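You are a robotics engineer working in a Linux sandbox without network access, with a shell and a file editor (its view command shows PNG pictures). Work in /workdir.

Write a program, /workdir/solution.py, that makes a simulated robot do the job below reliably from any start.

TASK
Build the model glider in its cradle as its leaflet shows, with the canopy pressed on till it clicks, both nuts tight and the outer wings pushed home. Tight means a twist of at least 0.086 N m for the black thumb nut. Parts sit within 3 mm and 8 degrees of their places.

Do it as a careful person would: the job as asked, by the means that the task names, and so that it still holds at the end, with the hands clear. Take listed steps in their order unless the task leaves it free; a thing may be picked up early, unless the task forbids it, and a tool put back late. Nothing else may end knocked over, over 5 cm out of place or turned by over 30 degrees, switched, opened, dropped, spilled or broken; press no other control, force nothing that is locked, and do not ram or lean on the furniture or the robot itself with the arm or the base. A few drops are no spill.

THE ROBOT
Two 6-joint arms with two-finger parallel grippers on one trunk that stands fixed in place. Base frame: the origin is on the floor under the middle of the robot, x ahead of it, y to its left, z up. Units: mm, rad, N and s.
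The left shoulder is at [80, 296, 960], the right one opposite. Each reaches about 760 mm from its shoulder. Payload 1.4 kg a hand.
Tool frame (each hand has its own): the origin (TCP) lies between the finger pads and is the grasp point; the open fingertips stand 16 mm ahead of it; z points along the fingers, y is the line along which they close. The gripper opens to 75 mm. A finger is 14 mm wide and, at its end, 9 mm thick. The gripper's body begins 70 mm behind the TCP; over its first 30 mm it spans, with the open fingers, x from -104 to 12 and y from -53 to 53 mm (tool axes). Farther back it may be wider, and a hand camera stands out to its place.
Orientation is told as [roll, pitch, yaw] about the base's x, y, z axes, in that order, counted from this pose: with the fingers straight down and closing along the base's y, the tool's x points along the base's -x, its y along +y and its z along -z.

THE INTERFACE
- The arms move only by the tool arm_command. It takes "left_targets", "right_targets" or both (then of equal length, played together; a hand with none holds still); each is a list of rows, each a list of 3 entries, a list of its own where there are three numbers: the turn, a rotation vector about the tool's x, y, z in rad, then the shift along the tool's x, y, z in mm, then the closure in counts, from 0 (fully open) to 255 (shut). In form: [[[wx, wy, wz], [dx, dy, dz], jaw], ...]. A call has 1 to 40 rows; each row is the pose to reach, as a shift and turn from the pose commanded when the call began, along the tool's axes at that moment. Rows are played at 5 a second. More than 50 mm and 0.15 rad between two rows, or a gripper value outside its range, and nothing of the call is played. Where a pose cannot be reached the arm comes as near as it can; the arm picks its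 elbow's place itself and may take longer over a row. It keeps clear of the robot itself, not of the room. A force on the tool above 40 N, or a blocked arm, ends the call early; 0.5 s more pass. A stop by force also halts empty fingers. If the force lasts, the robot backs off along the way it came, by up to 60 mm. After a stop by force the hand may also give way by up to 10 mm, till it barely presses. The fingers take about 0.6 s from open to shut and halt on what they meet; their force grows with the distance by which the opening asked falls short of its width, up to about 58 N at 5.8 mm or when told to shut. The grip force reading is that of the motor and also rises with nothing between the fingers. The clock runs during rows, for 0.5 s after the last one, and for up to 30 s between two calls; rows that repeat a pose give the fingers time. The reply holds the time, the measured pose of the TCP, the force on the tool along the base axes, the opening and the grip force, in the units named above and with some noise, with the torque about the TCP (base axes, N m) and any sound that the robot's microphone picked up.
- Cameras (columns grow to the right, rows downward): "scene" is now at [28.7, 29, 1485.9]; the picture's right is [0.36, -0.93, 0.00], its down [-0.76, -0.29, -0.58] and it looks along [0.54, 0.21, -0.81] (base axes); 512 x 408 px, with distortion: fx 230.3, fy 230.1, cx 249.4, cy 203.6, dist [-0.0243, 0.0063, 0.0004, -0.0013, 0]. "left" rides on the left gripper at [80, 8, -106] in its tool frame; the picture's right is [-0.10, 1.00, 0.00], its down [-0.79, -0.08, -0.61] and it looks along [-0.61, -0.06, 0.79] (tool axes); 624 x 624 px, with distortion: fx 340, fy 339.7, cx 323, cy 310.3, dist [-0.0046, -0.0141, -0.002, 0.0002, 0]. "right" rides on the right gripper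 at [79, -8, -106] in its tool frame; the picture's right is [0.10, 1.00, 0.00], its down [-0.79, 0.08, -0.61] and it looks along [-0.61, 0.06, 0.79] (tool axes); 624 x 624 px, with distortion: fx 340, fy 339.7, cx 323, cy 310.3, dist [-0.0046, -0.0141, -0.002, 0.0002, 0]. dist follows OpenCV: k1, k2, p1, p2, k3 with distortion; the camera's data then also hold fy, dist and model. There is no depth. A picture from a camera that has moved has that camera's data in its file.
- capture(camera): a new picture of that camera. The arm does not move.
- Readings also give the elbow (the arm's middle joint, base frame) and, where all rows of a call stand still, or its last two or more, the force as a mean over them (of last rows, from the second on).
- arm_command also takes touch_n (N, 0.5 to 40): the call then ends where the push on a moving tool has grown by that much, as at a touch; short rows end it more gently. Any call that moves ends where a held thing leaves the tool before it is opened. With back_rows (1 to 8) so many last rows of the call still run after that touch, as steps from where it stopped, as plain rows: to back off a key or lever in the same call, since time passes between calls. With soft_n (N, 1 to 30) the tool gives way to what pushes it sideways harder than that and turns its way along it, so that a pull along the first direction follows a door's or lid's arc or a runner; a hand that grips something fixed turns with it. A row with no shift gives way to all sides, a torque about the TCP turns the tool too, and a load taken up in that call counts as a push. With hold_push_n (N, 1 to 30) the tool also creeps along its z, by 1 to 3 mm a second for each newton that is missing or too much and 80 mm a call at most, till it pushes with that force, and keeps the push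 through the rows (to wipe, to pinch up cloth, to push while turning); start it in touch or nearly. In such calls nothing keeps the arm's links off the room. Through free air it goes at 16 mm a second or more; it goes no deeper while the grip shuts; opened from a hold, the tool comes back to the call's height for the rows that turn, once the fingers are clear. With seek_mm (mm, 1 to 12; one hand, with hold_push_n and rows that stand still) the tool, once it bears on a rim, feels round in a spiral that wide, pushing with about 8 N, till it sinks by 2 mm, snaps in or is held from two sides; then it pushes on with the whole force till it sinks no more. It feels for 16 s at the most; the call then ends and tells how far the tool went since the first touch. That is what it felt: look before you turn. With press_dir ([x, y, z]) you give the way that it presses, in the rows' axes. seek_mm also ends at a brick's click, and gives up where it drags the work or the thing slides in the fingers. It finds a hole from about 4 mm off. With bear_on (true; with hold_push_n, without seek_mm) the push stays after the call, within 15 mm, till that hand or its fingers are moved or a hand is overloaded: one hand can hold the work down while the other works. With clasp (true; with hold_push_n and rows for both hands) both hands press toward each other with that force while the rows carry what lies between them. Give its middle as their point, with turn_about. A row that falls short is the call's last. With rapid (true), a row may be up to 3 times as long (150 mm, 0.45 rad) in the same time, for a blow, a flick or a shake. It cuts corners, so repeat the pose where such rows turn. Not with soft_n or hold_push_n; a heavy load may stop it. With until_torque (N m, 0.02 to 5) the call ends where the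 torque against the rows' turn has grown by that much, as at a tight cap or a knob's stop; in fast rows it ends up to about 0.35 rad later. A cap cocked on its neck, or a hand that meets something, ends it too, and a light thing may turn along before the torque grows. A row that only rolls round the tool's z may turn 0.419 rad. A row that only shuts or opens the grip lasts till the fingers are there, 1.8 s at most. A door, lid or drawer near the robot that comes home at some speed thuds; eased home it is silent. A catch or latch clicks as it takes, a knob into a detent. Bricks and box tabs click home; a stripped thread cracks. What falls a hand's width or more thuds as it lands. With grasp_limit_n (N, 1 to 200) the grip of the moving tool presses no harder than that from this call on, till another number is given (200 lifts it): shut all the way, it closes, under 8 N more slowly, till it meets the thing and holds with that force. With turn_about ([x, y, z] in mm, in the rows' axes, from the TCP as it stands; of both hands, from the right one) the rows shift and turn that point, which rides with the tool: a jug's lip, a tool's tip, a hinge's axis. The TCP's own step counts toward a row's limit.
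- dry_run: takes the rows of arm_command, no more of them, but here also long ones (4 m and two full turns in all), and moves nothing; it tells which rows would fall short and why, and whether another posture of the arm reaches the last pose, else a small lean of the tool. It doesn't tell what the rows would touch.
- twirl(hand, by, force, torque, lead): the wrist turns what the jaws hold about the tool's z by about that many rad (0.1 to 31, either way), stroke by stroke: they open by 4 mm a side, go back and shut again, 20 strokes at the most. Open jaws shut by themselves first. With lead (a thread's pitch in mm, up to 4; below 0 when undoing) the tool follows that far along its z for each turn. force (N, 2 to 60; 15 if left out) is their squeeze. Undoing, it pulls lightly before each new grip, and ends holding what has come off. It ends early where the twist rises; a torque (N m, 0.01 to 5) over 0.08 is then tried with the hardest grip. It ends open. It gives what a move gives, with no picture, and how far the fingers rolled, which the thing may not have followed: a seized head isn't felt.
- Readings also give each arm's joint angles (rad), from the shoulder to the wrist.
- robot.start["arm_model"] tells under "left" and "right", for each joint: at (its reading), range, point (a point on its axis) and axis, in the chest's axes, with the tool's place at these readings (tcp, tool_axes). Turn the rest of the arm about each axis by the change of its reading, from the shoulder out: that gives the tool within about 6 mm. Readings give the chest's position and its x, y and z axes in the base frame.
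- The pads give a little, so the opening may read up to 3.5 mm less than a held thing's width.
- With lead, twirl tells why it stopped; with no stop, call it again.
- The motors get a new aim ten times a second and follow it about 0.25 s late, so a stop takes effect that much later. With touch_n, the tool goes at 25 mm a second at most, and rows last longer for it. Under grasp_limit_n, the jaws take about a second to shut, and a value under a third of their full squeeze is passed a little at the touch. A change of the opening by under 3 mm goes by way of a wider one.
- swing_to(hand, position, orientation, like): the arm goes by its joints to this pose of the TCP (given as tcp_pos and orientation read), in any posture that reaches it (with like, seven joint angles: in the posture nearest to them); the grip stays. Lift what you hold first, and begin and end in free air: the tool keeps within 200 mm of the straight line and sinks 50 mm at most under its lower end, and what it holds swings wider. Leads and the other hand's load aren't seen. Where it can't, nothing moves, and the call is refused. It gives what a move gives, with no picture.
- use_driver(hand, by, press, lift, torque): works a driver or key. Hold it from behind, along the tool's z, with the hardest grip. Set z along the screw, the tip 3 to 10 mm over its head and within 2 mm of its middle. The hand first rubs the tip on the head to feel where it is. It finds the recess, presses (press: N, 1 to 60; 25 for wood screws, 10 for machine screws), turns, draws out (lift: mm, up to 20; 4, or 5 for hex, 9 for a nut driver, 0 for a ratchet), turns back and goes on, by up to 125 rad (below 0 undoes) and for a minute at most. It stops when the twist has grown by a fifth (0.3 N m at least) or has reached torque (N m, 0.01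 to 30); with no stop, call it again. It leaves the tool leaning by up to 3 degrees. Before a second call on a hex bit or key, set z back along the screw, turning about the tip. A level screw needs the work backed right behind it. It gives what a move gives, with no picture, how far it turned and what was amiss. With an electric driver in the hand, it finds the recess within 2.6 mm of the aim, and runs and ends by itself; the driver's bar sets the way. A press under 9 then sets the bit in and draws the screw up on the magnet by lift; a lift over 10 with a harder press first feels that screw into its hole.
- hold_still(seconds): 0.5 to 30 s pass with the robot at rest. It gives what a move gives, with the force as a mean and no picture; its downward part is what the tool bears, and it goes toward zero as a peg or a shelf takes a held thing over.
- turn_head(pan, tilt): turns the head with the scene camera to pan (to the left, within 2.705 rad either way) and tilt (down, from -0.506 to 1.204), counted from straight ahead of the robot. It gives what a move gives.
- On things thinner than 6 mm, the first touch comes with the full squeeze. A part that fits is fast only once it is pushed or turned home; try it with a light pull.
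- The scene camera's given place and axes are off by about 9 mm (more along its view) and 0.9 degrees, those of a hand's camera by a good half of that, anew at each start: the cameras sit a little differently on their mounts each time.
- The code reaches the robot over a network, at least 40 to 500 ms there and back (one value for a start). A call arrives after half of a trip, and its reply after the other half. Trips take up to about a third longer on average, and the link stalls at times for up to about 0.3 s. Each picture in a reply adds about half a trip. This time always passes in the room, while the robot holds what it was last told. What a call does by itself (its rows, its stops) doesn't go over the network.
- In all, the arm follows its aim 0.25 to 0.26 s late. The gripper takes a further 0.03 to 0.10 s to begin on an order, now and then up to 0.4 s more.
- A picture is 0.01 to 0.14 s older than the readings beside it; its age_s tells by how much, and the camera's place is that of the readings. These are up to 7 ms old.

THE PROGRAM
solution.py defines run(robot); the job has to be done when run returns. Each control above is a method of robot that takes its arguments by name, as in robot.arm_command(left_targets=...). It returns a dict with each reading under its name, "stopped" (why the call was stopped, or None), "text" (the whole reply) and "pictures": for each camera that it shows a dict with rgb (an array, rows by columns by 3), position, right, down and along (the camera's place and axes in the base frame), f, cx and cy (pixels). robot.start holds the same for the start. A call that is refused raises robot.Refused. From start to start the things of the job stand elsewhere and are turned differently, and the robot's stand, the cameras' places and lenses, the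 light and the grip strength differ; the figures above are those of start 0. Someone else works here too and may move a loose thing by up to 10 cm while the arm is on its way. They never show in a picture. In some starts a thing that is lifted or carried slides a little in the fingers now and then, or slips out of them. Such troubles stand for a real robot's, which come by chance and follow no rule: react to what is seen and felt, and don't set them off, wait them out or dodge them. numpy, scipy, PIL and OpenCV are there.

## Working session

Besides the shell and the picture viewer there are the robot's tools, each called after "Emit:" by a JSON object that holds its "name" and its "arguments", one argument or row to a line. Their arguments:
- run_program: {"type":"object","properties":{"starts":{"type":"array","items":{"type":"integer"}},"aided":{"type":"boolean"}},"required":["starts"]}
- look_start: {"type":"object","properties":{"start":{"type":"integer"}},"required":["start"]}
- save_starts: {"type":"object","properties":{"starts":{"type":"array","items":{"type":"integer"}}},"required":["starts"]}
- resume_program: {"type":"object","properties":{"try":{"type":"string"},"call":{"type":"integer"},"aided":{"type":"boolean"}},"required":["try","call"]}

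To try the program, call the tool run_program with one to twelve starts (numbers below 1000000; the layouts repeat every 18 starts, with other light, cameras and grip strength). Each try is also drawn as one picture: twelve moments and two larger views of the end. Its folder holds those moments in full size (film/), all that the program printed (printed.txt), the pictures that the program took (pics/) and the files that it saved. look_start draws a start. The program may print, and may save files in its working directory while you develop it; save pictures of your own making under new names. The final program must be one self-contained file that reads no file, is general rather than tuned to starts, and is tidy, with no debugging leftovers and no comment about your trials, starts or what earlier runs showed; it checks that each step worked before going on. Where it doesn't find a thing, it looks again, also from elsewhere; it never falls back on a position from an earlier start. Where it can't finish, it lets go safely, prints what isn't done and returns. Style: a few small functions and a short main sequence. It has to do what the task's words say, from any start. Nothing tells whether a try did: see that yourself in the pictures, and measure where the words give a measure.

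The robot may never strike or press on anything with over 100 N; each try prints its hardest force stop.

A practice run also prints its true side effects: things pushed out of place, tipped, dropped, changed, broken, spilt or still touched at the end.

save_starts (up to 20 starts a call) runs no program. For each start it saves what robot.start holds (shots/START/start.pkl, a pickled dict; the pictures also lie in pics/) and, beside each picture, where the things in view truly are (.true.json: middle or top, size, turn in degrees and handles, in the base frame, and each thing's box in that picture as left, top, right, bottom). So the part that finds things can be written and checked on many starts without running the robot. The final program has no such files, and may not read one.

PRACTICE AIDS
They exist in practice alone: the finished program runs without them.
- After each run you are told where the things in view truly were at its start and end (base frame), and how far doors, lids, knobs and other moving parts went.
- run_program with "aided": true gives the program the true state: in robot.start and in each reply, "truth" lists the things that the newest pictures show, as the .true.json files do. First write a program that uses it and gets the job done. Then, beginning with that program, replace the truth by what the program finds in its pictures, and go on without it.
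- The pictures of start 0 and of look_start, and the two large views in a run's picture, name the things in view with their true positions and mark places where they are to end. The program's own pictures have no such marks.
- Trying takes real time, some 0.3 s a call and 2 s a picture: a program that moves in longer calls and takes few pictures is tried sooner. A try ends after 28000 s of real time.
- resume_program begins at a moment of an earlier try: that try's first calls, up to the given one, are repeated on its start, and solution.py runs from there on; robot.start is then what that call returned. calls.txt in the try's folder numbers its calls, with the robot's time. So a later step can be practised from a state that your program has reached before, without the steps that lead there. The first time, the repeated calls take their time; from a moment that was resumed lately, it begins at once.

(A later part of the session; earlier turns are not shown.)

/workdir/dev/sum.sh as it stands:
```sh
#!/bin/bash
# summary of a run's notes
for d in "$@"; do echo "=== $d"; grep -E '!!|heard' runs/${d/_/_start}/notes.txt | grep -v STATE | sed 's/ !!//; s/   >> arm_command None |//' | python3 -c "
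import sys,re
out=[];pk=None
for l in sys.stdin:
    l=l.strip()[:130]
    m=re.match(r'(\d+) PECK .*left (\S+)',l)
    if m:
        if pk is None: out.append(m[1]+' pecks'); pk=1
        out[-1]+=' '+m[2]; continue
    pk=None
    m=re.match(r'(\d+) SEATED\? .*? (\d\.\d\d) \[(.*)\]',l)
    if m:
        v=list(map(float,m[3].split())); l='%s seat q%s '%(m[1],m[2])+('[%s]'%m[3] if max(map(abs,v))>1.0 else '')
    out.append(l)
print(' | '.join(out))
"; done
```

```bash
cd /workdir; cat src/20_models.py; cat dev/p1.py dev/pk.py dev/fits.py dev/build.py dev/mock.py
```

```text
# ---------------------------------------------------------------- models of the parts

UP, SPARE_SLOT = (0, 0, 1), (0, 80, 0)
COLOURS = {  # typical colour, tolerance of its tint, darkest and lightest value
    'mat': ((75, 115, 92), 0.03, 40, 190), 'white': ((240, 238, 232), 0.035, 130, 400), 'black': ((42, 44, 43), 0.05, 0, 75),
    'grey': ((68, 70, 72), 0.025, 45, 150), 'steel': ((160, 155, 155), 0.05, 70, 400), 'hole': ((120, 110, 100), 1.0, 0, 400),
    'blue': ((38, 64, 135), 0.08, 50, 230), 'red': ((226, 55, 48), 0.07, 110, 400), 'green': ((58, 185, 92), 0.05, 110, 300),
    'orange': ((237, 122, 38), 0.045, 150, 400), 'yellow': ((160, 135, 22), 0.06, 60, 400), 'brass': ((110, 96, 22), 0.07, 45, 400),
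    'copper': ((130, 62, 20), 0.08, 35, 300), 'wood': ((152, 106, 61), 0.04, 60, 250), 'ply': ((205, 173, 116), 0.03, 120, 400)}


def mirrored(points):
    points = np.array(points, float)
    return np.vstack([points, points[::-1] * (1, -1, 1)])


def box(x0, x1, y0, y1, z0, z1):
    return np.array(list(product((x0, x1), (y0, y1), (z0, z1))), float)


def slab(outline, z0, z1):
    return mirrored([(x, y, z) for z in (z0, z1) for x, y in outline])


def oblong(x0, x1, half, z):
    return mirrored([(x0, half, z), (x1, half, z)])


def ring(x, z, radius, count=16):
    angles = np.arange(count) * 2 * np.pi / count
    return np.c_[x + radius * np.cos(angles), radius * np.sin(angles), np.full(count, z)]


def upright(x, *profile, count=24):
    """A turned body on a vertical axis, from (height, radius) pairs."""
    return np.vstack([ring(x, z, radius, count) for z, radius in profile])


def lying(z, *profile, count=20):
    """A turned body along x, from (x, radius) pairs."""
    return upright(z, *profile, count=count)[:, ::-1]


def cradle_shape():
    def cheek(x0, x1, y0, y1, z0, z1):
        return np.array([(x, y, z) for x in (x0, x1) for y, z in ((y0, z0), (y1, z0), (y1, z1), (y0 + ~4.46, z1), (y0, z1 - ~2.26))])
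    plate, half, end, top, post, post_half, inner, outer = ~8.46, ~23.54, ~55.14, ~29.76, ~45.54, ~14.40, ~18.51, ~40.99
    cheeks = [cheek(x0, x1, inner, half, top, ~46.66) for x0, x1 in ((-end, -outer), (outer, end))]
    cheeks.append(cheek(~188.05, ~200.11, ~9.44, post_half, post, ~55.70))
    solids = [('ply', slab([(~-71.01, 36), (~223.84, 36)], 0, plate)), ('wood', box(-end, end, -half, half, plate, top)),
              ('wood', box(~182.18, ~205.90, -post_half, post_half, plate, post))]
    return Shape(solids + [('wood', c * (1, side, 1)) for c in cheeks for side in (1, -1)], [('hole', oblong(~-26.76, ~34.45, ~3.69, top), UP)])


def fuselage_shape():
    deck, half, seat, seat_half, tail, tail_half = ~29.76, ~17.82, ~45.71, ~13.71, ~31.57, ~9.15
    sections = [(~-116.56, ~2.92, ~23.14, 15), (~-110.58, ~8.03, ~26.55, 8), (~-98.81, ~12.78, ~29.18, 3), (~-80.57, ~16.35, deck, 0),
                (~-59.17, half, deck, 0), (~50.91, half, deck, 0), (~80.08, ~13.51, deck, 8), (~107.30, ~6.74, deck, 18)]
    hull = mirrored([(x, w, top - drop) for x, w, top, _ in sections for drop in (0, 1)])
    belly = mirrored([point for x, w, top, low in sections for point in
                      ((x, w - 0.3, top - 1), (x, w - 0.3, 0.6 * low + 0.4 * top), (x, 0.7 * w, 0.9 * low + 0.1 * top), (x, 0.4 * w, low))])
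    solids = [('white', hull), ('', belly), ('black', lying(~23.75, (105, 5), (159, 5))), ('black', box(~-30.60, ~29.19, -3, 3, ~-8.09, 0)),
              ('white', slab([(~-3.89, seat_half), (~50.53, seat_half), (~76.06, ~9.75), (~89.26, ~6.03)], deck, seat)),
              ('white', box(~158.80, ~232.09, -tail_half, tail_half, ~17.77, tail))]
    for x, foot, top, radius in ((~19.32, seat, ~63.20, 2.4), (~43.26, seat, ~52.14, 2), (~175.06, tail, ~45.12, 2.4), (~195.02, tail, ~37.89, 2)):
        solids.append(('steel', upright(x, (foot, radius), (top, radius), count=12)))
    holes = [ring(~-68.60, deck, ~7.44, 24), oblong(~-55.16, ~-14.16, ~9.50, deck), oblong(~65.27, ~83.06, ~2.87, seat), oblong(~207.02, ~226.86, ~2.90, tail)]
    x0, x1, z0, z1 = ~-55.58, ~44.25, ~17.96, ~22.00
    stripe = np.array([(x0, half, z0), (x1, half, z0), (x1, half, z1), (x0, half, z1)])
    return Shape(solids, [('hole', hole, UP) for hole in holes] + [('hole', stripe * (1, side, 1), (0, side, 0)) for side in (1, -1)])


def aerofoil(y, front=-28, rear=28, thickness=1.0):
    profile = [(-28, 0), (-28, ~4.52), (~-25.23, ~7.15), (~-17.18, ~9.60), (-8, 10), (~6.29, ~8.37), (28, ~2.96), (28, 0)]
    return np.array([(front + (x + 28) / 56 * (rear - front), y, z * thickness) for x, z in profile])


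def centre_shape():
    end, front, rear, under, over, slope = ~44.37, ~-13.12, ~-3.19, ~3.21, ~6.16, ~0.12
    sections = ((end, 0, 0), (~65.29, 0, 0), (~70.24, ~2.47, ~0.96))
    tongue = np.array([(x, y, z + slope * (y - end)) for y, dx, dz in sections for x in (front + dx, rear - dx) for z in (under + dz, over - dz)])
    return Shape([('white', mirrored(aerofoil(end))), ('black', tongue), ('black', tongue * (1, -1, 1))],
                 [('hole', ring(~-10.13, ~9.85, ~2.84), UP), ('hole', ring(~13.83, ~6.05, ~2.34), UP)])


def wing_shape(colour, side):
    joint = aerofoil(~40.23)
    outer = [joint, aerofoil(~110.49, ~-25.94, ~24.84, ~0.87), aerofoil(~155.09, ~-20.12, ~20.91, ~0.66), aerofoil(170, ~-9.25, ~16.84, ~0.41)]
    x0, x1, z0, z1 = ~-13.67, ~-2.60, ~3.43, ~6.82
    socket = np.array([(x0, 0, z0), (x1, 0, z0), (x1, 0, z1), (x0, 0, z1)])
    return Shape([('white', np.vstack([aerofoil(0), joint]) * (1, side, 1)), (colour, np.vstack(outer) * (1, side, 1))],
                 [('hole', socket, (0, -side, 0))])


def tailplane_shape():
    top, tip = ~5.74, ~66.18
    return Shape([('orange', slab([(~-21.29, ~12.00), (~-10.30, ~58.09), (~-1.22, tip), (21, tip)], 0, top))],
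                 [('hole', ring(~-7.19, top, ~2.93), UP), ('hole', ring(~12.84, top, ~2.41), UP)])


def pod_shape():
    axis, radius, rear, hub, prop, half, tab = ~48.75, ~9.15, ~12.06, ~19.08, ~22.10, ~4.46, ~8.59
    stations = ((3, 0.5, ~2.41), (~15.41, ~1.09, ~4.09), (~30.24, 0.8, ~2.17))
    blade = np.array([(prop + s * dx, y, s * dz) for y, dx, dz in stations for s in (1, -1)] + [(prop + 1, 13, 0), (prop - 1, 13, 0)])
    return Shape([('grey', lying(axis, (~-22.15, ~2.20), (~-17.07, ~7.13), (~-9.11, radius), (rear, radius))),
                  ('copper', lying(axis, (rear, 7.5), (hub, 7.5))), ('black', lying(axis, (hub, ~3.75), (~24.70, ~3.58), (~29.49, 0.5), count=10)),
                  ('black', blade + (0, 0, axis)), ('black', blade * (1, -1, -1) + (0, 0, axis)),
                  ('grey', box(~-10.57, ~10.49, -half, half, 12, axis - 7)), ('grey', box(-tab, tab, -2.5, 2.5, 0, 12))])


def fin_shape():
    top = ~55.86
    outline = ((~-12.14, 0), (~4.82, ~51.88), (~9.84, top), (~25.66, top), (~29.83, ~51.95), (~25.81, 0))
    return Shape([('blue', mirrored([(x, 3, z) for x, z in outline])), ('', box(-9.5, 9.5, -2.5, 2.5, -11, 0))])


def canopy_shape():
    sections = ((-46, ~5.68, ~1.77), (~-37.92, ~12.07, ~10.95), (~-23.34, ~16.35, ~17.62), (~0.08, ~17.39, ~21.23), (~24.62, ~17.27, ~20.98), (46, ~16.47, ~19.01))
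    arch = np.abs([(np.cos(a), np.sin(a)) for a in np.linspace(0, np.pi / 2, 7)]) ** ~0.63
    return Shape([('blue', mirrored([(x, half * c, height * s) for x, half, height in sections for c, s in arch]))])


def battery_shape():
    label = ~16.88
    return Shape([('yellow', box(-20, 20, -9, 9, 0, 24))], [('yellow', oblong(-label, label, ~6.39, 24), UP)])


def weight_shape():
    return Shape([('brass', upright(0, (0, 5.5), (1.5, 7), (22.5, 7), (24, 5.5)))])


def nut_shape():
    radius = ~8.96
    return Shape([('black', upright(0, (0, radius), (10.7, radius)))])


def rack_shape(front, rear, half, rail):
    """A holder's plate and its two rails, under a part that lies on them."""
    return Shape([('', box(front, rear, -half, half, -18, -12))]
                 + [('', box(front + 5, rear - 5, y - 4, y + 4, -12, 0)) for y in (rail, -rail)])


def trestle_shape():
    """The fuselage's holder, under the fuselage."""
    cheeks = [box(x, x + 20, y, y + 8, 0, 16) for x, y in product((-60, 36), (-26, 18))]
    return Shape([('', block) for block in (box(-61, 189, -26, 26, -16, 0), box(165, 189, -15, 15, 0, 16), *cheeks)])


def stand_shape():
    """The fin's holder with its spare slot, under the fin."""
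    return Shape([('wood', box(-25, 25, -20, 100, -20, 0))], [('hole', oblong(-10.3, 10.3, 3.3, 0) + SPARE_SLOT, UP)])


def finger_shape(side):
    """A finger in the tool's frame, with the jaws shut."""
    sections = ((16, -6.6, 5.7, 0.3, 2.7), (2.2, -18.6, 5.8, 0.35, 5.0), (-12.8, -31.9, 5.9, 1.15, 7.7), (-54.4, -68.7, 6.2, 3.5, 25.0))
    corners = np.array([(x, side * y, z) for z, far, near, inner, outer in sections for x in (far, near) for y in (inner, outer)])
    return Shape([('', corners[k:k + 8]) for k in (0, 4, 8)] + [('', box(-97, 6.2, -25 * side, 26 * side, -64, -55))],
                 [('hole', corners[[2, 6, 14, 15, 11, 3]], (1, 0, 0)), ('hole', corners[[0, 4, 12, 14, 6, 2]], (0, -side, 0))])


def hand_shape():
    """The gripper's body, the wrist and the camera on its stalk, in the tool's frame."""
    camera = apply(pose((80, 0, -106), ry(-0.66)), box(-15, 15, -24, 24, -28, 0))
    return Shape([('black', box(-104, 12, -53, 53, -100, -62)), ('', upright(-44, (-200, 70), (-125, 70), (-100, 35), count=8)),
                  ('black', camera), ('', box(0, 85, -20, 20, -140, -112))])
import sys,time,pickle; sys.path.insert(0,'/workdir/dev')
import lib,truth,numpy as np,types
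L=lib.load(99);CR=pickle.load(open('/workdir/dev/cr.pkl','rb'))
MAP={'fuselage':'fuselage','battery':'battery','weight':'weight','canopy':'canopy','tailplane':'tailplane','wing centre':'centre','wing nut':'nut','tail nut':'nut2','fin':'fin','pod':'pod','green wing':'green','red wing':'red'}
def bench(s):
    B=L.Bench(types.SimpleNamespace(start=pickle.load(open(f'/workdir/shots/{s}/start.pkl','rb'))));T=truth.layout(s)
    c=CR[s][:2,3];B.cradle.place=B.cradle.anchor=L.pose([round((c[0]-6)/50)*50+4,round((c[1]+65)/50)*50-65,740]);B.fixtures=L.fixtures(B.cradle)
    for k,v in MAP.items():
        p=B.parts[k];p.place=T[v].copy();p.place[2,3]=p.rest[2,3]
        if p.holder: p.holder.place=p.place
    return B
def desc(P,part):
    if not P: return 'NONE'
    T=P.goal@P.grip.tool;G=P.grip.tool;lean=np.arcsin(abs(G[2,1]))
    return '%s%.1f t%.0f'%(P.arm.name[0],P.cost,np.degrees(np.arcsin(-G[2,0]/np.cos(lean))))+(' @%.0f l%.0f'%(L.apply(G,[0,0,11])[1],np.degrees(lean)) if part.name in('tailplane','wing centre') else '')
if __name__=='__main__':
  for s in eval(sys.argv[1]):
    B=bench(s);o=[];t0=time.time()
    for k,p in B.parts.items():
        P=L.plan_stopover(B,p)
        if P: o.append('*%s>(%d,%d,%d) %s'%(k[:6],*P.goal[:2,3],np.degrees(L.heading(P.goal)),desc(P,p)));p.place=P.goal
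    t1=time.time()
    for k,p in B.parts.items():
        P=L.best_plan(B.arms,p,p.pose,p.goal,p.entry,B.obstacles(p))
        if not P or P.cost>2.8 or k in('tailplane',): o.append(k[:6]+':'+desc(P,p))
        p.put(p.goal,p.body)
    print(s,'%.0f+%.0fs'%(t1-t0,time.time()-t1),' | '.join(o),flush=True)
def state(run,tag):
    """a bench as a dev run saved it"""
    st=pickle.load(open('/workdir/runs/%s/state_%s.pkl'%(run.replace('_','_start'),tag),'rb'));B=bench(0)
    every={t.name:t for t in [B.cradle,*B.arms,*B.parts.values(),*[p.holder for p in B.parts.values() if p.holder]]}
    for a in B.arms: vars(a).update(st['arms'][a.name])
    for p in B.parts.values(): p.forget()
    for n,(place,parent) in st['things'].items(): every[n].place=every[n].anchor=place;every[n].parent=every.get(parent)
    B.fixtures=L.fixtures(B.cradle);return B
"""pk.py RUN_START FROM TO name [full]: true offsets (from where the part is at call TO) at the ends of pecks"""
import sys,pickle,re,numpy as np
run='/workdir/runs/'+sys.argv[1].replace('_','_start');a,b=map(int,sys.argv[2:4]);name=sys.argv[4];full=len(sys.argv)>5
NUT=name;name='nut' if 'nut' in name else name
D=pickle.load(open(run+'/log.pkl','rb'));T={e['n']:e['rep'].get('truth') for e in D['log']}
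def find(n,name,near=None):
    c=[t for t in T.get(n) or [] if name in t['name'] and ('holder' in name or 'holder' not in t['name'])]
    if not c: return None
    if len(c)>1: c.sort(key=lambda t:-t['centre'][0]*(1 if NUT=='tail nut' else -1)+1000*(t['centre'][2]<790) if near is None else np.linalg.norm(np.array(t['centre'])-near))
    return c[0]
ref=next(find(n,name) for n in range(b,0,-1) if find(n,name));print('ref',ref['centre'],ref['yaw'],ref['tilt'])
def tr(n):
    t=find(n,name,ref['centre'])
    return '' if not t else 'T(%+d %+d %+d y%+d t%d)'%(*(np.array(t['centre'])-ref['centre']),(t['yaw']-ref['yaw']+180)%360-180,t['tilt'])
lines=[l.rstrip() for l in open(run+'/notes.txt') if l.split()[0].isdigit() and a<=int(l.split()[0])<=b]
last=None;poise=None
for l in lines:
    n=int(l.split()[0])
    if full:
        l=re.sub(r' (T|dj) \[[^]]*\]','',l)
        if sys.argv[5]=='1' or re.search(sys.argv[5],l): print(l[:150],tr(n))
        continue
    if ' poise' in l: poise=n
    if ' adv' in l: last=l
    if 'PECK' in l: print(n,'poise',tr(poise),'end',tr(n),re.search(r'adv \S+ \S+',last)[0],re.search(r'err \[[^]]*\]',last)[0],l[l.index('['):-3])
"""fits.py size RUN:AT[-AT][:name] ... : overlays of the fits made in runs; size<0 shows whole pictures"""
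import sys,pickle,glob,cv2,numpy as np
sys.path.insert(0,'/workdir/dev')
from geo import save
import logs
size=int(sys.argv[1]);whole=size<0;size=abs(size);ims=[];C={}
for spec in sys.argv[2:]:
    run,at,name=(spec+':').split(':')[:3];a,b=(at.split('-')*2)[:2]
    run=run.replace('_','_start')
    if run not in C: C[run]=logs.fits(run)
    for f in C[run]:
        if int(a)<=f['at']<=int(b) and name in f['name']:
            im=cv2.imread(f['file'])[...,::-1];uv=f['uv'] if len(f['uv']) else np.array([[0,0],[623,623.]])
            c=(uv.min(0)+uv.max(0))/2;s=size/(np.ptp(uv,axis=0).max()+40)
            if whole: c,s=np.array([312,312]),size/624
            M=np.array([[-s,0,size/2+s*c[0]],[0,-s,size/2+s*c[1]]])
            im=cv2.warpAffine(im,M,(size,size),flags=cv2.INTER_CUBIC if s>1 else cv2.INTER_AREA)
            for u in np.rint(uv@M[:,:2].T+M[:,2]).astype(int).clip(1,size-1): im[u[1],u[0]]=(255,0,255);im[u[1]-1,u[0]]=(255,255,255)
            cv2.putText(im,'%s %d %s %.2f'%(run.split('start')[1],f['at'],f['name'],f['q']),(3,14),0,.5,(255,255,0));ims.append(im)
save(ims[:20],'/tmp/m1.png',min(len(ims),1600//size))
"""build.py final | build.py EXPERIMENT.py [state.pkl]"""
import sys,re,base64,pickle; sys.path.insert(0,'/workdir/dev')
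import lib
t=lib.clean(lib.text())
if sys.argv[1]=='final':
    t=''.join(l for l in t.splitlines(True) if not l.rstrip().endswith('#dev'))
else:
    st=open(sys.argv[2],'rb').read() if len(sys.argv)>2 else None
    if len(sys.argv)>3: d=pickle.loads(st);d['call']=int(sys.argv[3]);st=pickle.dumps(d)
    t+='\n\n'+open('/workdir/dev/harness.py').read()+'\nSTATE=%r\n'%(st and base64.b64encode(st))+open(sys.argv[1]).read()
    if st: print('resume at call',pickle.loads(st)['call'])
compile(t,'s','exec');open('/workdir/solution.py','w').write(t)
"""mock.py "layouts": runs the main sequence on a contact-free, picture-free mock robot"""
import sys,time,pickle,types,traceback; sys.path.insert(0,'/workdir/dev')
import p1,numpy as np
from scipy.spatial.transform import Rotation as R
L=p1.L;L.fmt=lambda v,n=1:'['+' '.join('%.*f'%(n,x) for x in v)+']'
OUT=[]
def say(*a,loud=False):
    if a[0] in('TROUBLE','SKIP','STOPOVER') : OUT.append(' '.join(map(str,a[:4 if a[0]=='STOPOVER' else 9])))
    if a[0]=='PLAN' and float(a[3])>3.5: OUT.append(' '.join(map(str,a[1:])))
    if a[0]=='stroke': OUT.append('st %s%s'%a[1:3])
L.say=say;L.fit=lambda *a,**k:1.0;L.STATE=1
def look(s):
    s.picture=copy.copy(PIC);s.picture.camera=s.pose@s.mount;return s.picture
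import copy;PIC=L.Picture(pickle.load(open("/workdir/shots/0/start.pkl","rb"))["pictures"]["left"],np.eye(4));PIC.cover=lambda t:None;PIC.free[400:]=0;L.Arm.look=look

L.insert=lambda b,arm,s:(arm.stir(s.tool(arm,s.depth),np.eye(3)[:2]*5),arm.line_to(s.tool(arm,0)),True)[2];L.FRICTION*=0
_take=L.grasp
def take(b,p,a,g): b.robot.w=g.width-1;_take(b,p,a,g);b.robot.w=16.5
L.grasp=take
class Fake:
    def __init__(s,B): s.B=B;s.cmd={a.name:a.shoulder@L.forward(a.joints) for a in B.arms};s.w=16.5;s.rows=s.calls=s.turn=0
    def arm_command(s,rapid=False,until_torque=None,**k):
        (key,rows),=k.items();h=key.split('_')[0];arm=s.B.arms[h=='right'];T0=prev=s.cmd[h];s.calls+=1;s.rows+=len(rows);stop=None
        for w,d,j in rows:
            T=T0@L.from_step(np.r_[d,w]);st=L.to_step(L.inv(prev)@T);f=3 if rapid else 1
            assert np.linalg.norm(st[:3])<50*f and np.linalg.norm(st[3:])<.15*f,'row too long'
            if L.leeway(L.inverse(L.inv(arm.shoulder)@T))<0: OUT.append('LIMIT')
            prev=T
            if until_torque:
                s.turn+=1
                if s.turn%60>56: stop='torque grew';break
        s.cmd[h]=T
        return {'text':'','stopped':stop,h+'_tcp_pos':T[:3,3],h+'_orientation':R.from_matrix(T[:3,:3]@L.DOWN).as_euler('xyz'),h+'_width':s.w if j==255 else 75*(1-j/255),h+'_wrist_force':[0]*3,h+'_ft_torque':[0]*3}
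exec(open(sys.argv[2] if len(sys.argv)>2 else '/workdir/dev/x5.py').read(),vars(L))
for s in eval(sys.argv[1]):
    B=p1.bench(s);B.robot=F=Fake(B);OUT.clear();t0=time.time()
    for a in B.arms: a.robot=F
    B.survey=lambda w:(_ for _ in ()).throw(L.Trouble('survey'))
    try: L.experiment(B)
    except Exception: OUT.append(traceback.format_exc()[-600:])
    print(s,'%.0fs %d calls'%(time.time()-t0,F.calls),' | '.join(OUT),flush=True)
```

```bash
cd /workdir; dev/sum.sh 022_28 022_21 | sed 's/PLAN /\n/g' | cut -c1-420
```

```text
=== 022_28
51 STOPOVER pod left 2.8 [399.2 246.9 740.0 0.0 0.0 0.8] | 78 
fuselage right 1.4 [14 0 30 0 -35 0] | 99 pecks 12.0 8.3 8.3 6.7 2.2 0.4 0.3 0.3 | 119 seat q0.76  | 119 
battery left 1.5 [-2 0 33 0 -10 0] | 140 pecks 20.6 16.4 12.9 10.2 6.4 2.3 0.7 0.7 0.6 | 162 seat q0.88 [-0.3 -0.2 0.3 -0.2 1.3 -0.2] | 162 
weight left 2.1 [2 1 34 -20 -5 -148] | 182 pecks 19.9 15.8 11.4 8.0 2.9 0.2 0.0 -1.0 | 202 seat q0.89  | 202 
canopy left 2.1 [3 -0 20 0 -25 0] | 204 TROUBLE canopy the canopy is not where it was | 207 
canopy left 2.1 [3 -0 20 0 -25 0] | 210 TROUBLE canopy the canopy is not where it was | 213 
canopy left 2.1 [3 -0 20 0 -25 0] | 216 TROUBLE canopy the canopy is not where it was | 216 SKIP mount canopy gave up on the canopy | 216 
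tailplane left 3.9 [-1 20 15 -23 -32 -88] | 233 pecks 20.6 18.1 16.9 14.4 13.9 7.4 1.4 1.4 1.6 | 255 seat q0.85  | 255 
wing centre left 3.3 [0 -15 18 -20 -20 -88] | 276 pecks 23.7 20.1 16.6 12.9 7.6 3.1 0.2 0.1 0.2 | 298 seat q0.83  | 298 
wing nut left 1.6 [4 -1 20 29 -4 162] | 317 pecks 10.4 6.6 2.6 -1.0 -1.4 -1.6 | 333 seat q0.70 [-0.1 -0.0 -1.4 0.2 0.3 0.1] | 335 stroke left 24 [-0.5 -1.8 19.3 -1.8 2.4 0.2] | 427 turned 6.08 | 434 seat q0.73  | 434 
tail nut left 1.8 [-4 -4 19 12 -28 44] | 453 pecks 9.5 5.4 3.9 3.9 3.9 4.0 3.8 3.9 3.8 3.9 10.6 6.3 3.7 3.5 3.8 3.7 3.7 3.3 3.3 3.2 10.7 6.0 3.7 3.6 3.6 3.7 3.6 3.7 3.6 3.7 | 531 TROUBLE tail nut the tail nut does not go in | 547 
tail nut left 1.8 [-4 -4 19 12 -28 44] | 567 pecks 9.6 7.3 3.6 0.0 0.0 0.0 | 583 seat q0.50  | 585 stroke left 24 [-4.4 -5.5 18.6 -1.1 2.2 0.4] | 682 turned 6.14 | 689 seat q0.60  | 689 
fin left 1.4 [2 -0 39 0 -35 0] | 706 pecks 16.2 16.6 14.5 13.2 11.2 10.5 7.7 6.5 4.3 0.6 0.2 0.3 | 734 seat q0.84 [-0.1 0.4 -0.1 0.6 0.1 1.2] | 734 
pod left 1.0 [-5 0 59 0 -20 0] | 755 pecks 21.0 17.0 14.1 11.7 9.8 10.0 6.2 1.3 -3.2 -3.5 -3.7 | 781 seat q0.71  | 781 
green wing left 1.8 [0 38 13 0 0 90] | 802 pecks 30.1 27.1 23.6 22.0 19.4 15.5 11.5 8.7 5.2 1.0 -0.0 0.2 | 830 seat q0.97  | 830 
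red wing left 1.8 [0 -35 14 -12 -12 -89] | 849 pecks 33.7 29.8 25.8 23.0 19.5 13.8 8.8 5.8 1.9 -0.3 -2.2 -2.9 -3.7 -2.8 -4.0 | 883 seat q0.90  | 885 END t=1654 cpu=143
=== 022_21
51 STOPOVER fin left 1.3 [535.5 183.0 758.6 -0.0 -0.0 0.5] | 72 pecks 18.4 14.8 12.3 9.1 7.5 4.4 0.9 -1.0 -0.9 -0.8 | 96 
fuselage right 1.3 [14 0 30 0 -30 0] | 114 pecks 11.7 9.6 6.9 5.0 2.4 0.8 0.2 0.2 | 134 seat q0.80  | 134 
battery left 1.6 [-4 0 34 0 -20 0] | 153 pecks 21.4 18.3 15.6 12.0 9.5 4.5 1.1 1.2 1.1 | 175 seat q0.83 [-0.1 0.2 0.2 0.2 1.1 0.1] | 175 
weight left 1.9 [2 -4 34 26 -15 117] | 193 pecks 21.2 16.9 12.0 6.7 1.8 -0.7 -0.8 -0.9 | 213 seat q0.89  | 213 
canopy left 2.4 [7 -0 19 0 -5 0] | 230 pecks 19.5 15.7 13.0 5.9 | 237 heard: snap | 238 pecks -1.3 -0.8 -1.0 | 248 seat q0.61  | 248 
tailplane right 8.8 [2 -65 9 18 -53 92] | 257 TROUBLE tailplane the fingers missed the tailplane | 309 TROUBLE tailplane not found: tailplane | 357 TROUBLE tailplane not found: tailplane | 357 SKIP mount tailplane gave up on the tailplane | 357 
wing centre right 3.2 [0 -46 17 23 -23 87] | 376 pecks 22.4 18.8 17.9 14.8 12.9 8.0 2.0 -0.9 -1.0 -1.2 | 400 seat q0.86  | 400 
wing nut left 1.8 [4 -1 20 36 -5 161] | 403 TROUBLE wing nut the wing nut is not where it was | 406 
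wing nut left 1.8 [5 -0 20 39 -0 175] | 425 pecks 12.4 8.6 2.8 -3.3 -3.6 -3.7 | 441 seat q0.64 [-0.0 0.4 -1.3 0.0 -0.0 0.1] | 443 stroke left 24 [-2.9 -2.4 19.6 -1.0 2.6 0.2] | 541 turned 6.08 | 548 seat q0.75  | 548 
tail nut left 2.1 [8 -0 18 69 -0 165] | 550 TROUBLE tail nut the tail nut is not where it was | 553 
tail nut left 2.1 [-7 -4 18 12 -44 28] | 556 TROUBLE tail nut the tail nut is not where it was | 559 
tail nut left 2.1 [4 -7 18 46 -27 112] | 562 TROUBLE tail nut the tail nut is not where it was | 562 SKIP mount tail nut gave up on the tail nut | 562 
fin left 2.9 [-2 0 49 0 -55 0] | 582 pecks 16.6 15.4 11.2 10.0 7.5 7.3 5.4 2.8 0.5 0.6 0.7 | 608 seat q0.95 [0.0 -0.7 0.1 -1.0 0.0 -2.6] | 608 
pod left 1.2 [-6 0 59 0 -30 0] | 627 pecks 19.1 16.4 14.3 14.1 12.6 9.3 5.7 0.4 0.1 -0.6 | 651 seat q0.69 [0.1 -0.3 -1.1 -0.0 -0.2 -0.9] | 651 
green wing left 2.0 [0 13 14 -12 -12 -89] | 671 pecks 35.4 31.5 26.8 23.1 22.0 19.0 14.5 10.7 9.1 6.5 2.3 0.7 -1.1 -2.6 -2.5 -1.6 | 707 seat q0.96 [0.1 0.0 1.8 -1.9 0.4 0.1] | 707 
red wing right 2.1 [0 -16 14 27 -27 86] | 728 pecks 31.5 26.1 21.4 17.2 11.7 6.3 0.5 -1.4 -2.0 -2.4 | 752 seat q0.88 [0.4 1.0 0.3 1.3 0.3 -0.6] | 755 END t=1307 cpu=140
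```

```bash
cd /workdir; export OMP_NUM_THREADS=1; grep -E '^(20[3-9]|21[0-6]) ' runs/022_start28/notes.txt | cut -c1-170 | head -20; grep -E '^(40[1-6]|549|55[0-9]) ' runs/022_start21/notes.txt | cut -c1-170 | head -24; python3 dev/fits.py -400 022_28:203-208:canopy 022_21:401-404:nut 022_21:549-556:nut
```

```text
204 FIT canopy q0.08 at [585.6 474.2 740.1] [0.0 0.0 12.9] moved [0.3 2.2 0.1] [0.0 0.0 -1.2]
204 TROUBLE canopy the canopy is not where it was !!
207 FIT canopy q0.63 at [583.2 474.5 739.5] [0.0 0.0 19.2] moved [0.0 0.0 0.0] [0.0 0.0 0.0]
207 PLAN canopy left 2.1 [3 -0 20 0 -25 0] !!
210 FIT canopy q0.24 at [578.0 483.0 739.5] [0.0 0.0 13.0] moved [-5.2 8.5 -0.5] [0.0 0.0 -6.1]
210 TROUBLE canopy the canopy is not where it was !!
213 FIT canopy q0.68 at [583.7 473.8 739.3] [0.0 0.0 15.2] moved [0.0 0.0 0.0] [0.0 0.0 0.0]
213 PLAN canopy left 2.1 [3 -0 20 0 -25 0] !!
216 FIT canopy q0.32 at [582.8 484.5 738.6] [0.0 0.0 11.1] moved [-0.9 10.7 -1.4] [0.0 0.0 -4.1]
216 TROUBLE canopy the canopy is not where it was !!
216 SKIP mount canopy gave up on the canopy !!
216 STATE canopy t=385 cpu=65
216 PLAN tailplane left 3.9 [-1 20 15 -23 -32 -88] !!
403 FIT wing nut q0.27 at [625.8 282.0 740.8] [-0.0 0.0 -172.1] moved [4.9 9.1 0.8] [0.0 0.0 0.2]
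403 TROUBLE wing nut the wing nut is not where it was !!
406 FIT wing nut q0.88 at [619.6 274.3 740.2] [-0.0 0.0 176.5] moved [0.0 0.0 0.0] [0.0 0.0 0.0]
406 PLAN wing nut left 1.8 [5 -0 20 39 -0 175] !!
550 FIT tail nut q0.25 at [673.5 341.7 740.8] [0.0 -0.0 -170.9] moved [3.2 -4.2 0.8] [-0.0 -0.0 0.3]
550 TROUBLE tail nut the tail nut is not where it was !!
553 FIT tail nut q0.89 at [669.6 347.7 740.1] [-0.0 -0.0 -10.6] moved [0.0 0.0 0.0] [0.0 0.0 0.0]
553 PLAN tail nut left 2.1 [-7 -4 18 12 -44 28] !!
556 FIT tail nut q0.26 at [673.8 350.1 741.1] [0.0 0.0 -10.5] moved [4.2 2.4 1.1] [0.0 0.0 0.1]
556 TROUBLE tail nut the tail nut is not where it was !!
559 FIT tail nut q0.86 at [668.8 347.1 739.9] [-0.0 -0.0 -104.1] moved [0.0 0.0 0.0] [0.0 0.0 0.0]
559 PLAN tail nut left 2.1 [4 -7 18 46 -27 112] !!
```

View /tmp/m1.png

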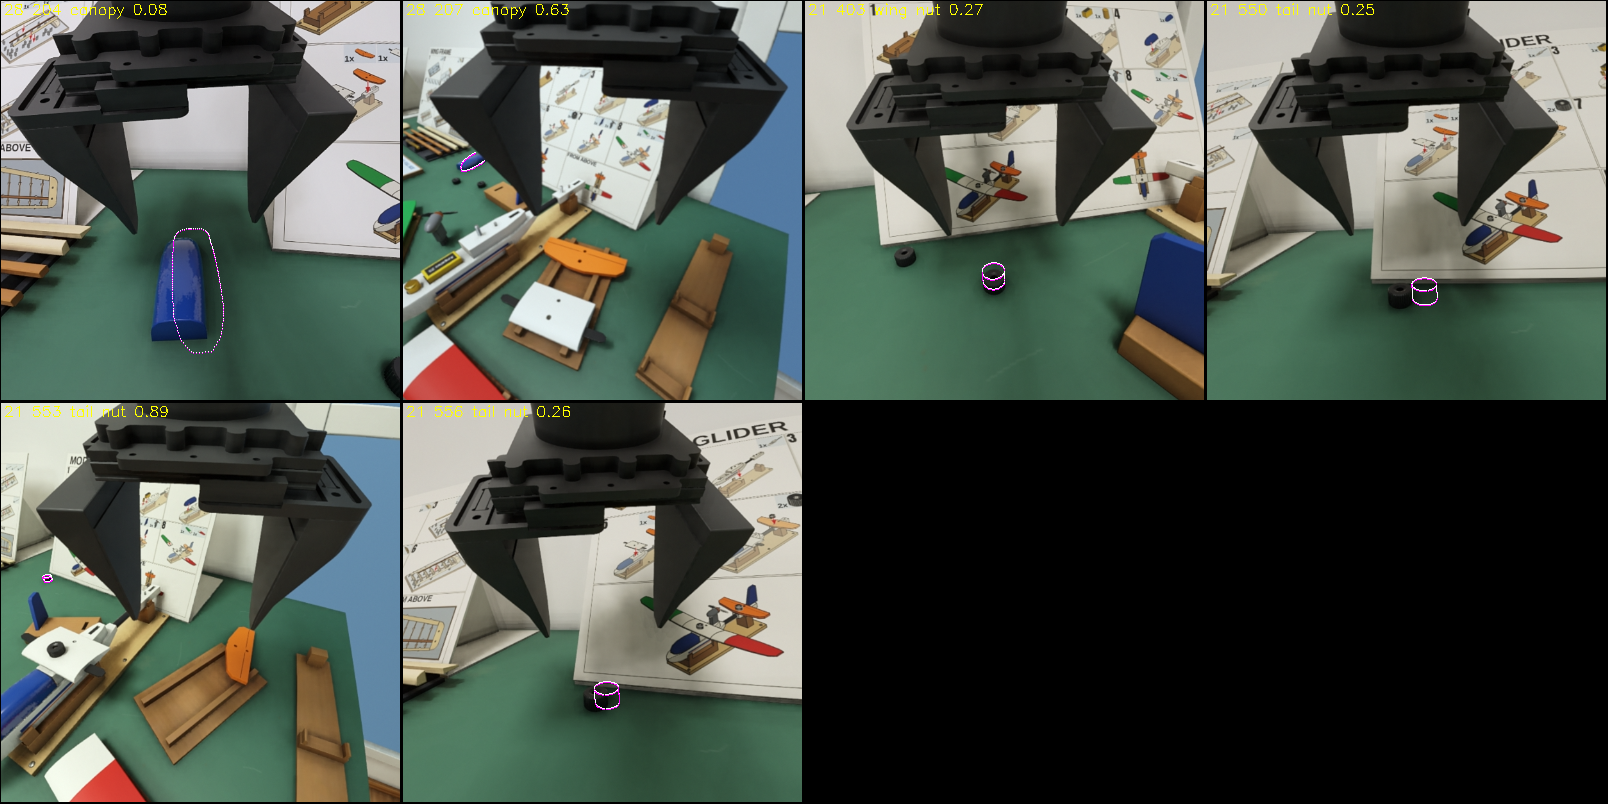

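```bash
cd /workdir; export OMP_NUM_THREADS=1; python3 dev/pk.py 022_28 434 583 'tail nut' 'PECK|FIT tail nut|shut|TROU' | sed 's/at \[[^]]*\] \[[^]]*\]//' | cut -c1-120 | awk 'NR<26 || NR>68'; python3 dev/fits.py 260 022_28:440-462:nut 022_28:560-575:nut
```

```text
ref [587.0, 131.0, 818.0] 66.0 0
436 FIT tail nut q0.71  moved [-1.3 0.4 -0.7] [0.0 0.0 0.0] T(-157 -1 +13 y-103 t0)
439 FIT tail nut q0.68  moved [0.5 -0.4 0.3] [0.0 0.0 0.0] T(-157 -1 +13 y-103 t0)
444 shut 17.9 l z759.3 err [0.6 -0.3 -0.4] rot [-0.1 -0.3 0.0] lag [-1.0 -0.2 -2.7] F [-1 -0 0] w16.4 T(-157 -1 +13 y-10
447 FIT tail nut q0.72  moved [0.1 0.1 -0.6] [0.0 1.4 0.0] T(-157 -1 +13 y-103 t0)
447 FIT tail nut q0.87  moved [5.7 0.3 -3.9] [0.3 -2.5 0.0] T(-157 -1 +13 y-103 t0)
449 FIT tail nut q0.68  moved [0.1 -0.1 -0.7] [0.2 2.5 0.0] T(-2 -3 +41 y-6 t1)
449 FIT tail nut q0.54  moved [-0.1 -0.0 0.4] [-0.2 10.1 -0.0] T(-2 -3 +41 y-6 t1)
453 FIT tail nut q0.49  moved [-0.6 0.0 -0.9] [0.2 -0.2 0.0] T(+1 +1 +10 y-6 t3)
453 FIT tail nut q0.52  moved [-0.4 0.0 0.2] [-0.1 9.8 0.0] T(+1 +1 +10 y-6 t3)
453 PECK tail nut [0.2 0.9 0.0] st 0 left 9.5 !! T(+1 +1 +10 y-6 t3)
455 FIT tail nut q0.58  moved [0.0 -0.0 -0.8] [0.1 2.3 0.0] T(+2 +1 +5 y-5 t0)
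455 FIT tail nut q0.52  moved [-0.2 0.1 0.1] [-0.1 9.8 0.0] T(+2 +1 +5 y-5 t0)
455 PECK tail nut [1.0 1.5 0.0] st 0 left 5.4 !! T(+2 +1 +5 y-5 t0)
457 FIT tail nut q0.56  moved [0.0 -0.0 -0.8] [0.1 2.3 0.0] T(+4 +2 +4 y-5 t3)
457 FIT tail nut q0.52  moved [-0.5 0.0 0.2] [-0.1 9.8 0.0] T(+4 +2 +4 y-5 t3)
457 PECK tail nut [3.2 1.7 0.0] st 0 left 3.9 !! T(+4 +2 +4 y-5 t3)
459 FIT tail nut q0.56  moved [0.0 -0.1 -0.7] [0.2 2.3 0.0] T(+5 +1 +4 y-5 t3)
459 FIT tail nut q0.52  moved [0.1 0.1 -0.1] [-0.0 9.8 0.0] T(+5 +1 +4 y-5 t3)
459 PECK tail nut [4.0 1.3 0.0] st 1 left 3.9 !! T(+5 +1 +4 y-5 t3)
461 FIT tail nut q0.56  moved [0.0 -0.0 -0.7] [0.1 2.4 0.0] T(+4 +1 +4 y-5 t3)
461 FIT tail nut q0.52  moved [-0.6 0.0 0.2] [-0.1 9.8 0.0] T(+4 +1 +4 y-5 t3)
461 PECK tail nut [3.5 1.1 0.0] st 2 left 3.9 !! T(+4 +1 +4 y-5 t3)
463 FIT tail nut q0.56  moved [0.0 -0.0 -0.8] [0.1 2.3 0.0] T(+5 +1 +4 y-5 t4)
463 FIT tail nut q0.52  moved [0.3 0.1 -0.2] [-0.0 9.7 0.0] T(+5 +1 +4 y-5 t4)
499 FIT tail nut q0.53  moved [0.0 0.1 -0.0] [0.0 9.9 0.0] T(+1 +1 +4 y-5 t3)
499 PECK tail nut [1.1 1.7 0.0] st 7 left 3.2 !! T(+1 +1 +4 y-5 t3)
505 FIT tail nut q0.67  moved [0.1 -0.1 -0.8] [0.3 2.4 0.1] T(+0 -1 +38 y-5 t2)
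505 FIT tail nut q0.58  moved [-3.2 -0.2 1.4] [0.1 10.7 0.0] T(+0 -1 +38 y-5 t2)
509 FIT tail nut q0.57  moved [-0.1 -0.1 -0.7] [0.1 2.4 0.0] T(+2 -1 +10 y-4 t2)
509 FIT tail nut q0.53  moved [-0.3 0.0 0.2] [-0.2 9.9 0.1] T(+2 -1 +10 y-4 t2)
509 PECK tail nut [0.6 0.7 0.0] st 0 left 10.7 !! T(+2 -1 +10 y-4 t2)
511 FIT tail nut q0.55  moved [-0.0 -0.0 -0.8] [0.2 2.3 0.1] T(+1 -1 +6 y-4 t2)
511 FIT tail nut q0.53  moved [0.4 0.1 -0.2] [0.0 9.9 0.1] T(+1 -1 +6 y-4 t2)
511 PECK tail nut [0.6 0.4 0.0] st 0 left 6.0 !! T(+1 -1 +6 y-4 t2)
513 FIT tail nut q0.59  moved [0.0 0.0 -0.8] [0.1 2.5 0.0] T(+2 -2 +4 y-4 t2)
513 FIT tail nut q0.53  moved [0.2 0.1 -0.1] [0.1 9.9 0.1] T(+2 -2 +4 y-4 t2)
513 PECK tail nut [0.7 -0.1 0.0] st 0 left 3.7 !! T(+2 -2 +4 y-4 t2)
515 FIT tail nut q0.58  moved [0.1 -0.0 -0.8] [0.1 2.5 0.0] T(+4 -2 +4 y-4 t3)
515 FIT tail nut q0.52  moved [-0.3 0.1 0.1] [0.0 9.9 0.1] T(+4 -2 +4 y-4 t3)
515 PECK tail nut [3.2 -0.9 0.0] st 1 left 3.6 !! T(+4 -2 +4 y-4 t3)
517 FIT tail nut q0.59  moved [0.1 -0.0 -0.8] [0.1 2.6 0.0] T(+4 -3 +4 y-4 t3)
517 FIT tail nut q0.53  moved [-0.5 0.0 0.1] [0.2 9.9 0.1] T(+4 -3 +4 y-4 t3)
517 PECK tail nut [3.0 -1.2 -0.0] st 2 left 3.6 !! T(+4 -3 +4 y-4 t3)
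519 FIT tail nut q0.59  moved [0.1 0.0 -0.8] [0.0 2.6 0.0] T(+3 -2 +4 y-4 t3)
519 FIT tail nut q0.51  moved [-0.1 0.0 -0.0] [0.1 10.1 0.1] T(+3 -2 +4 y-4 t3)
519 PECK tail nut [2.5 -1.0 -0.0] st 3 left 3.7 !! T(+3 -2 +4 y-4 t3)
521 FIT tail nut q0.58  moved [0.1 -0.0 -0.8] [0.1 2.5 0.0] T(+3 -2 +4 y-4 t3)
521 FIT tail nut q0.53  moved [-0.2 0.1 0.0] [0.2 9.9 0.1] T(+3 -2 +4 y-4 t3)
521 PECK tail nut [2.3 -0.9 -0.0] st 4 left 3.6 !! T(+3 -2 +4 y-4 t3)
523 FIT tail nut q0.58  moved [0.1 -0.0 -0.8] [0.1 2.5 0.0] T(+3 -2 +4 y-4 t3)
523 FIT tail nut q0.53  moved [-0.3 0.1 0.0] [0.2 9.9 0.1] T(+3 -2 +4 y-4 t3)
523 PECK tail nut [2.5 -0.4 0.0] st 5 left 3.7 !! T(+3 -2 +4 y-4 t3)
525 FIT tail nut q0.54  moved [0.1 -0.1 -0.8] [0.1 2.4 0.0] T(+3 -2 +4 y-4 t3)
525 FIT tail nut q0.52  moved [-0.4 -0.0 0.1] [0.0 9.9 0.1] T(+3 -2 +4 y-4 t3)
525 PECK tail nut [3.2 -0.5 0.0] st 6 left 3.6 !! T(+3 -2 +4 y-4 t3)
527 FIT tail nut q0.61  moved [0.1 -0.0 -0.8] [0.0 2.7 0.0] T(+3 -1 +4 y-4 t3)
527 FIT tail nut q0.52  moved [-0.2 -0.0 0.0] [0.0 9.8 0.0] T(+3 -1 +4 y-4 t3)
527 PECK tail nut [3.1 0.7 0.0] st 7 left 3.7 !! T(+3 -1 +4 y-4 t3)
531 TROUBLE tail nut the tail nut does not go in !! T(-3 -1 +35 y-4 t2)
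535 FIT tail nut q0.79  moved [0.2 -0.0 -0.8] [-0.0 2.6 0.0] T(-158 -1 +13 y-103 t0)
535 FIT tail nut q0.92  moved [6.2 0.2 -3.8] [-0.3 -1.9 -0.0] T(-158 -1 +13 y-103 t0)
547 FIT tail nut q0.68  moved [-0.1 -0.8 -0.3] [0.0 0.0 -0.1] T(-158 -1 +13 y-103 t0)
549 FIT tail nut q0.70  moved [0.5 -0.5 -0.4] [-0.0 0.0 0.0] T(-158 -1 +13 y-103 t0)
553 FIT tail nut q0.67  moved [-0.1 -0.9 0.0] [0.0 0.0 0.0] T(-158 -1 +13 y-103 t0)
558 shut 17.9 l z759.6 err [0.2 -0.4 0.2] rot [0.3 0.2 0.1] lag [0.8 -0.9 -2.5] F [-1 0 1] w16.2 T(-158 -1 +13 y-103 t0)
561 FIT tail nut q0.74  moved [0.1 0.2 -0.3] [0.1 0.7 0.0] T(-158 -1 +13 y-103 t0)
561 FIT tail nut q0.87  moved [5.4 0.3 -3.6] [0.3 -2.5 0.0] T(-158 -1 +13 y-103 t0)
563 FIT tail nut q0.67  moved [0.1 -0.1 -0.6] [0.1 2.3 0.0] T(-2 -3 +39 y-4 t1)
563 FIT tail nut q0.71  moved [1.8 0.0 -1.6] [0.2 3.2 0.1] T(-2 -3 +39 y-4 t1)
567 FIT tail nut q0.60  moved [0.1 -0.0 -0.6] [0.2 2.4 0.1] T(-1 +0 +10 y-3 t2)
567 FIT tail nut q0.63  moved [2.1 0.1 -1.6] [0.4 3.0 0.1] T(-1 +0 +10 y-3 t2)
567 PECK tail nut [0.9 0.8 0.0] st 0 left 9.6 !! T(-1 +0 +10 y-3 t2)
569 FIT tail nut q0.60  moved [0.2 0.0 -0.6] [0.2 2.4 0.1] T(-1 +0 +8 y-3 t2)
569 FIT tail nut q0.52  moved [-0.3 0.2 0.3] [0.3 10.0 0.1] T(-1 +0 +8 y-3 t2)
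569 PECK tail nut [0.9 0.3 0.0] st 0 left 7.3 !! T(-1 +0 +8 y-3 t2)
571 FIT tail nut q0.46  moved [-0.4 0.2 -0.8] [0.2 -0.3 0.0] T(-2 +0 +4 y-3 t2)
571 FIT tail nut q0.50  moved [-0.2 0.2 0.2] [0.3 9.6 0.1] T(-2 +0 +4 y-3 t2)
571 PECK tail nut [-0.7 0.5 0.0] st 0 left 3.6 !! T(-2 +0 +4 y-3 t2)
573 FIT tail nut q0.53  moved [-0.0 -0.0 -0.6] [0.2 2.0 0.0] T(+0 -1 +0 y-2 t0)
573 FIT tail nut q0.50  moved [0.2 0.2 -0.0] [0.2 9.0 0.0] T(+0 -1 +0 y-2 t0)
573 PECK tail nut [-0.4 -0.1 -0.0] st 0 left 0.0 !! T(+0 -1 +0 y-2 t0)
575 FIT tail nut q0.46  moved [-0.4 0.1 -0.9] [0.1 1.0 0.0] T(+0 +0 +0 y-1 t0)
575 FIT tail nut q0.60  moved [1.4 0.0 -1.4] [0.1 4.5 0.0] T(+0 +0 +0 y-1 t0)
575 PECK tail nut [-0.6 0.3 0.0] st 1 left 0.0 !! T(+0 +0 +0 y-1 t0)
577 FIT tail nut q0.60  moved [0.0 0.0 -0.7] [0.3 2.9 0.1] T(+0 -1 +0 y+0 t0)
577 FIT tail nut q0.63  moved [1.4 0.1 -1.4] [0.1 3.7 0.0] T(+0 -1 +0 y+0 t0)
577 PECK tail nut [-0.3 0.0 0.0] st 2 left 0.0 !! T(+0 -1 +0 y+0 t0)
583 FIT tail nut q0.50  moved [0.0 0.1 -0.6] [-0.0 -0.1 0.0] T(+0 +0 +0 y+0 t0)
```

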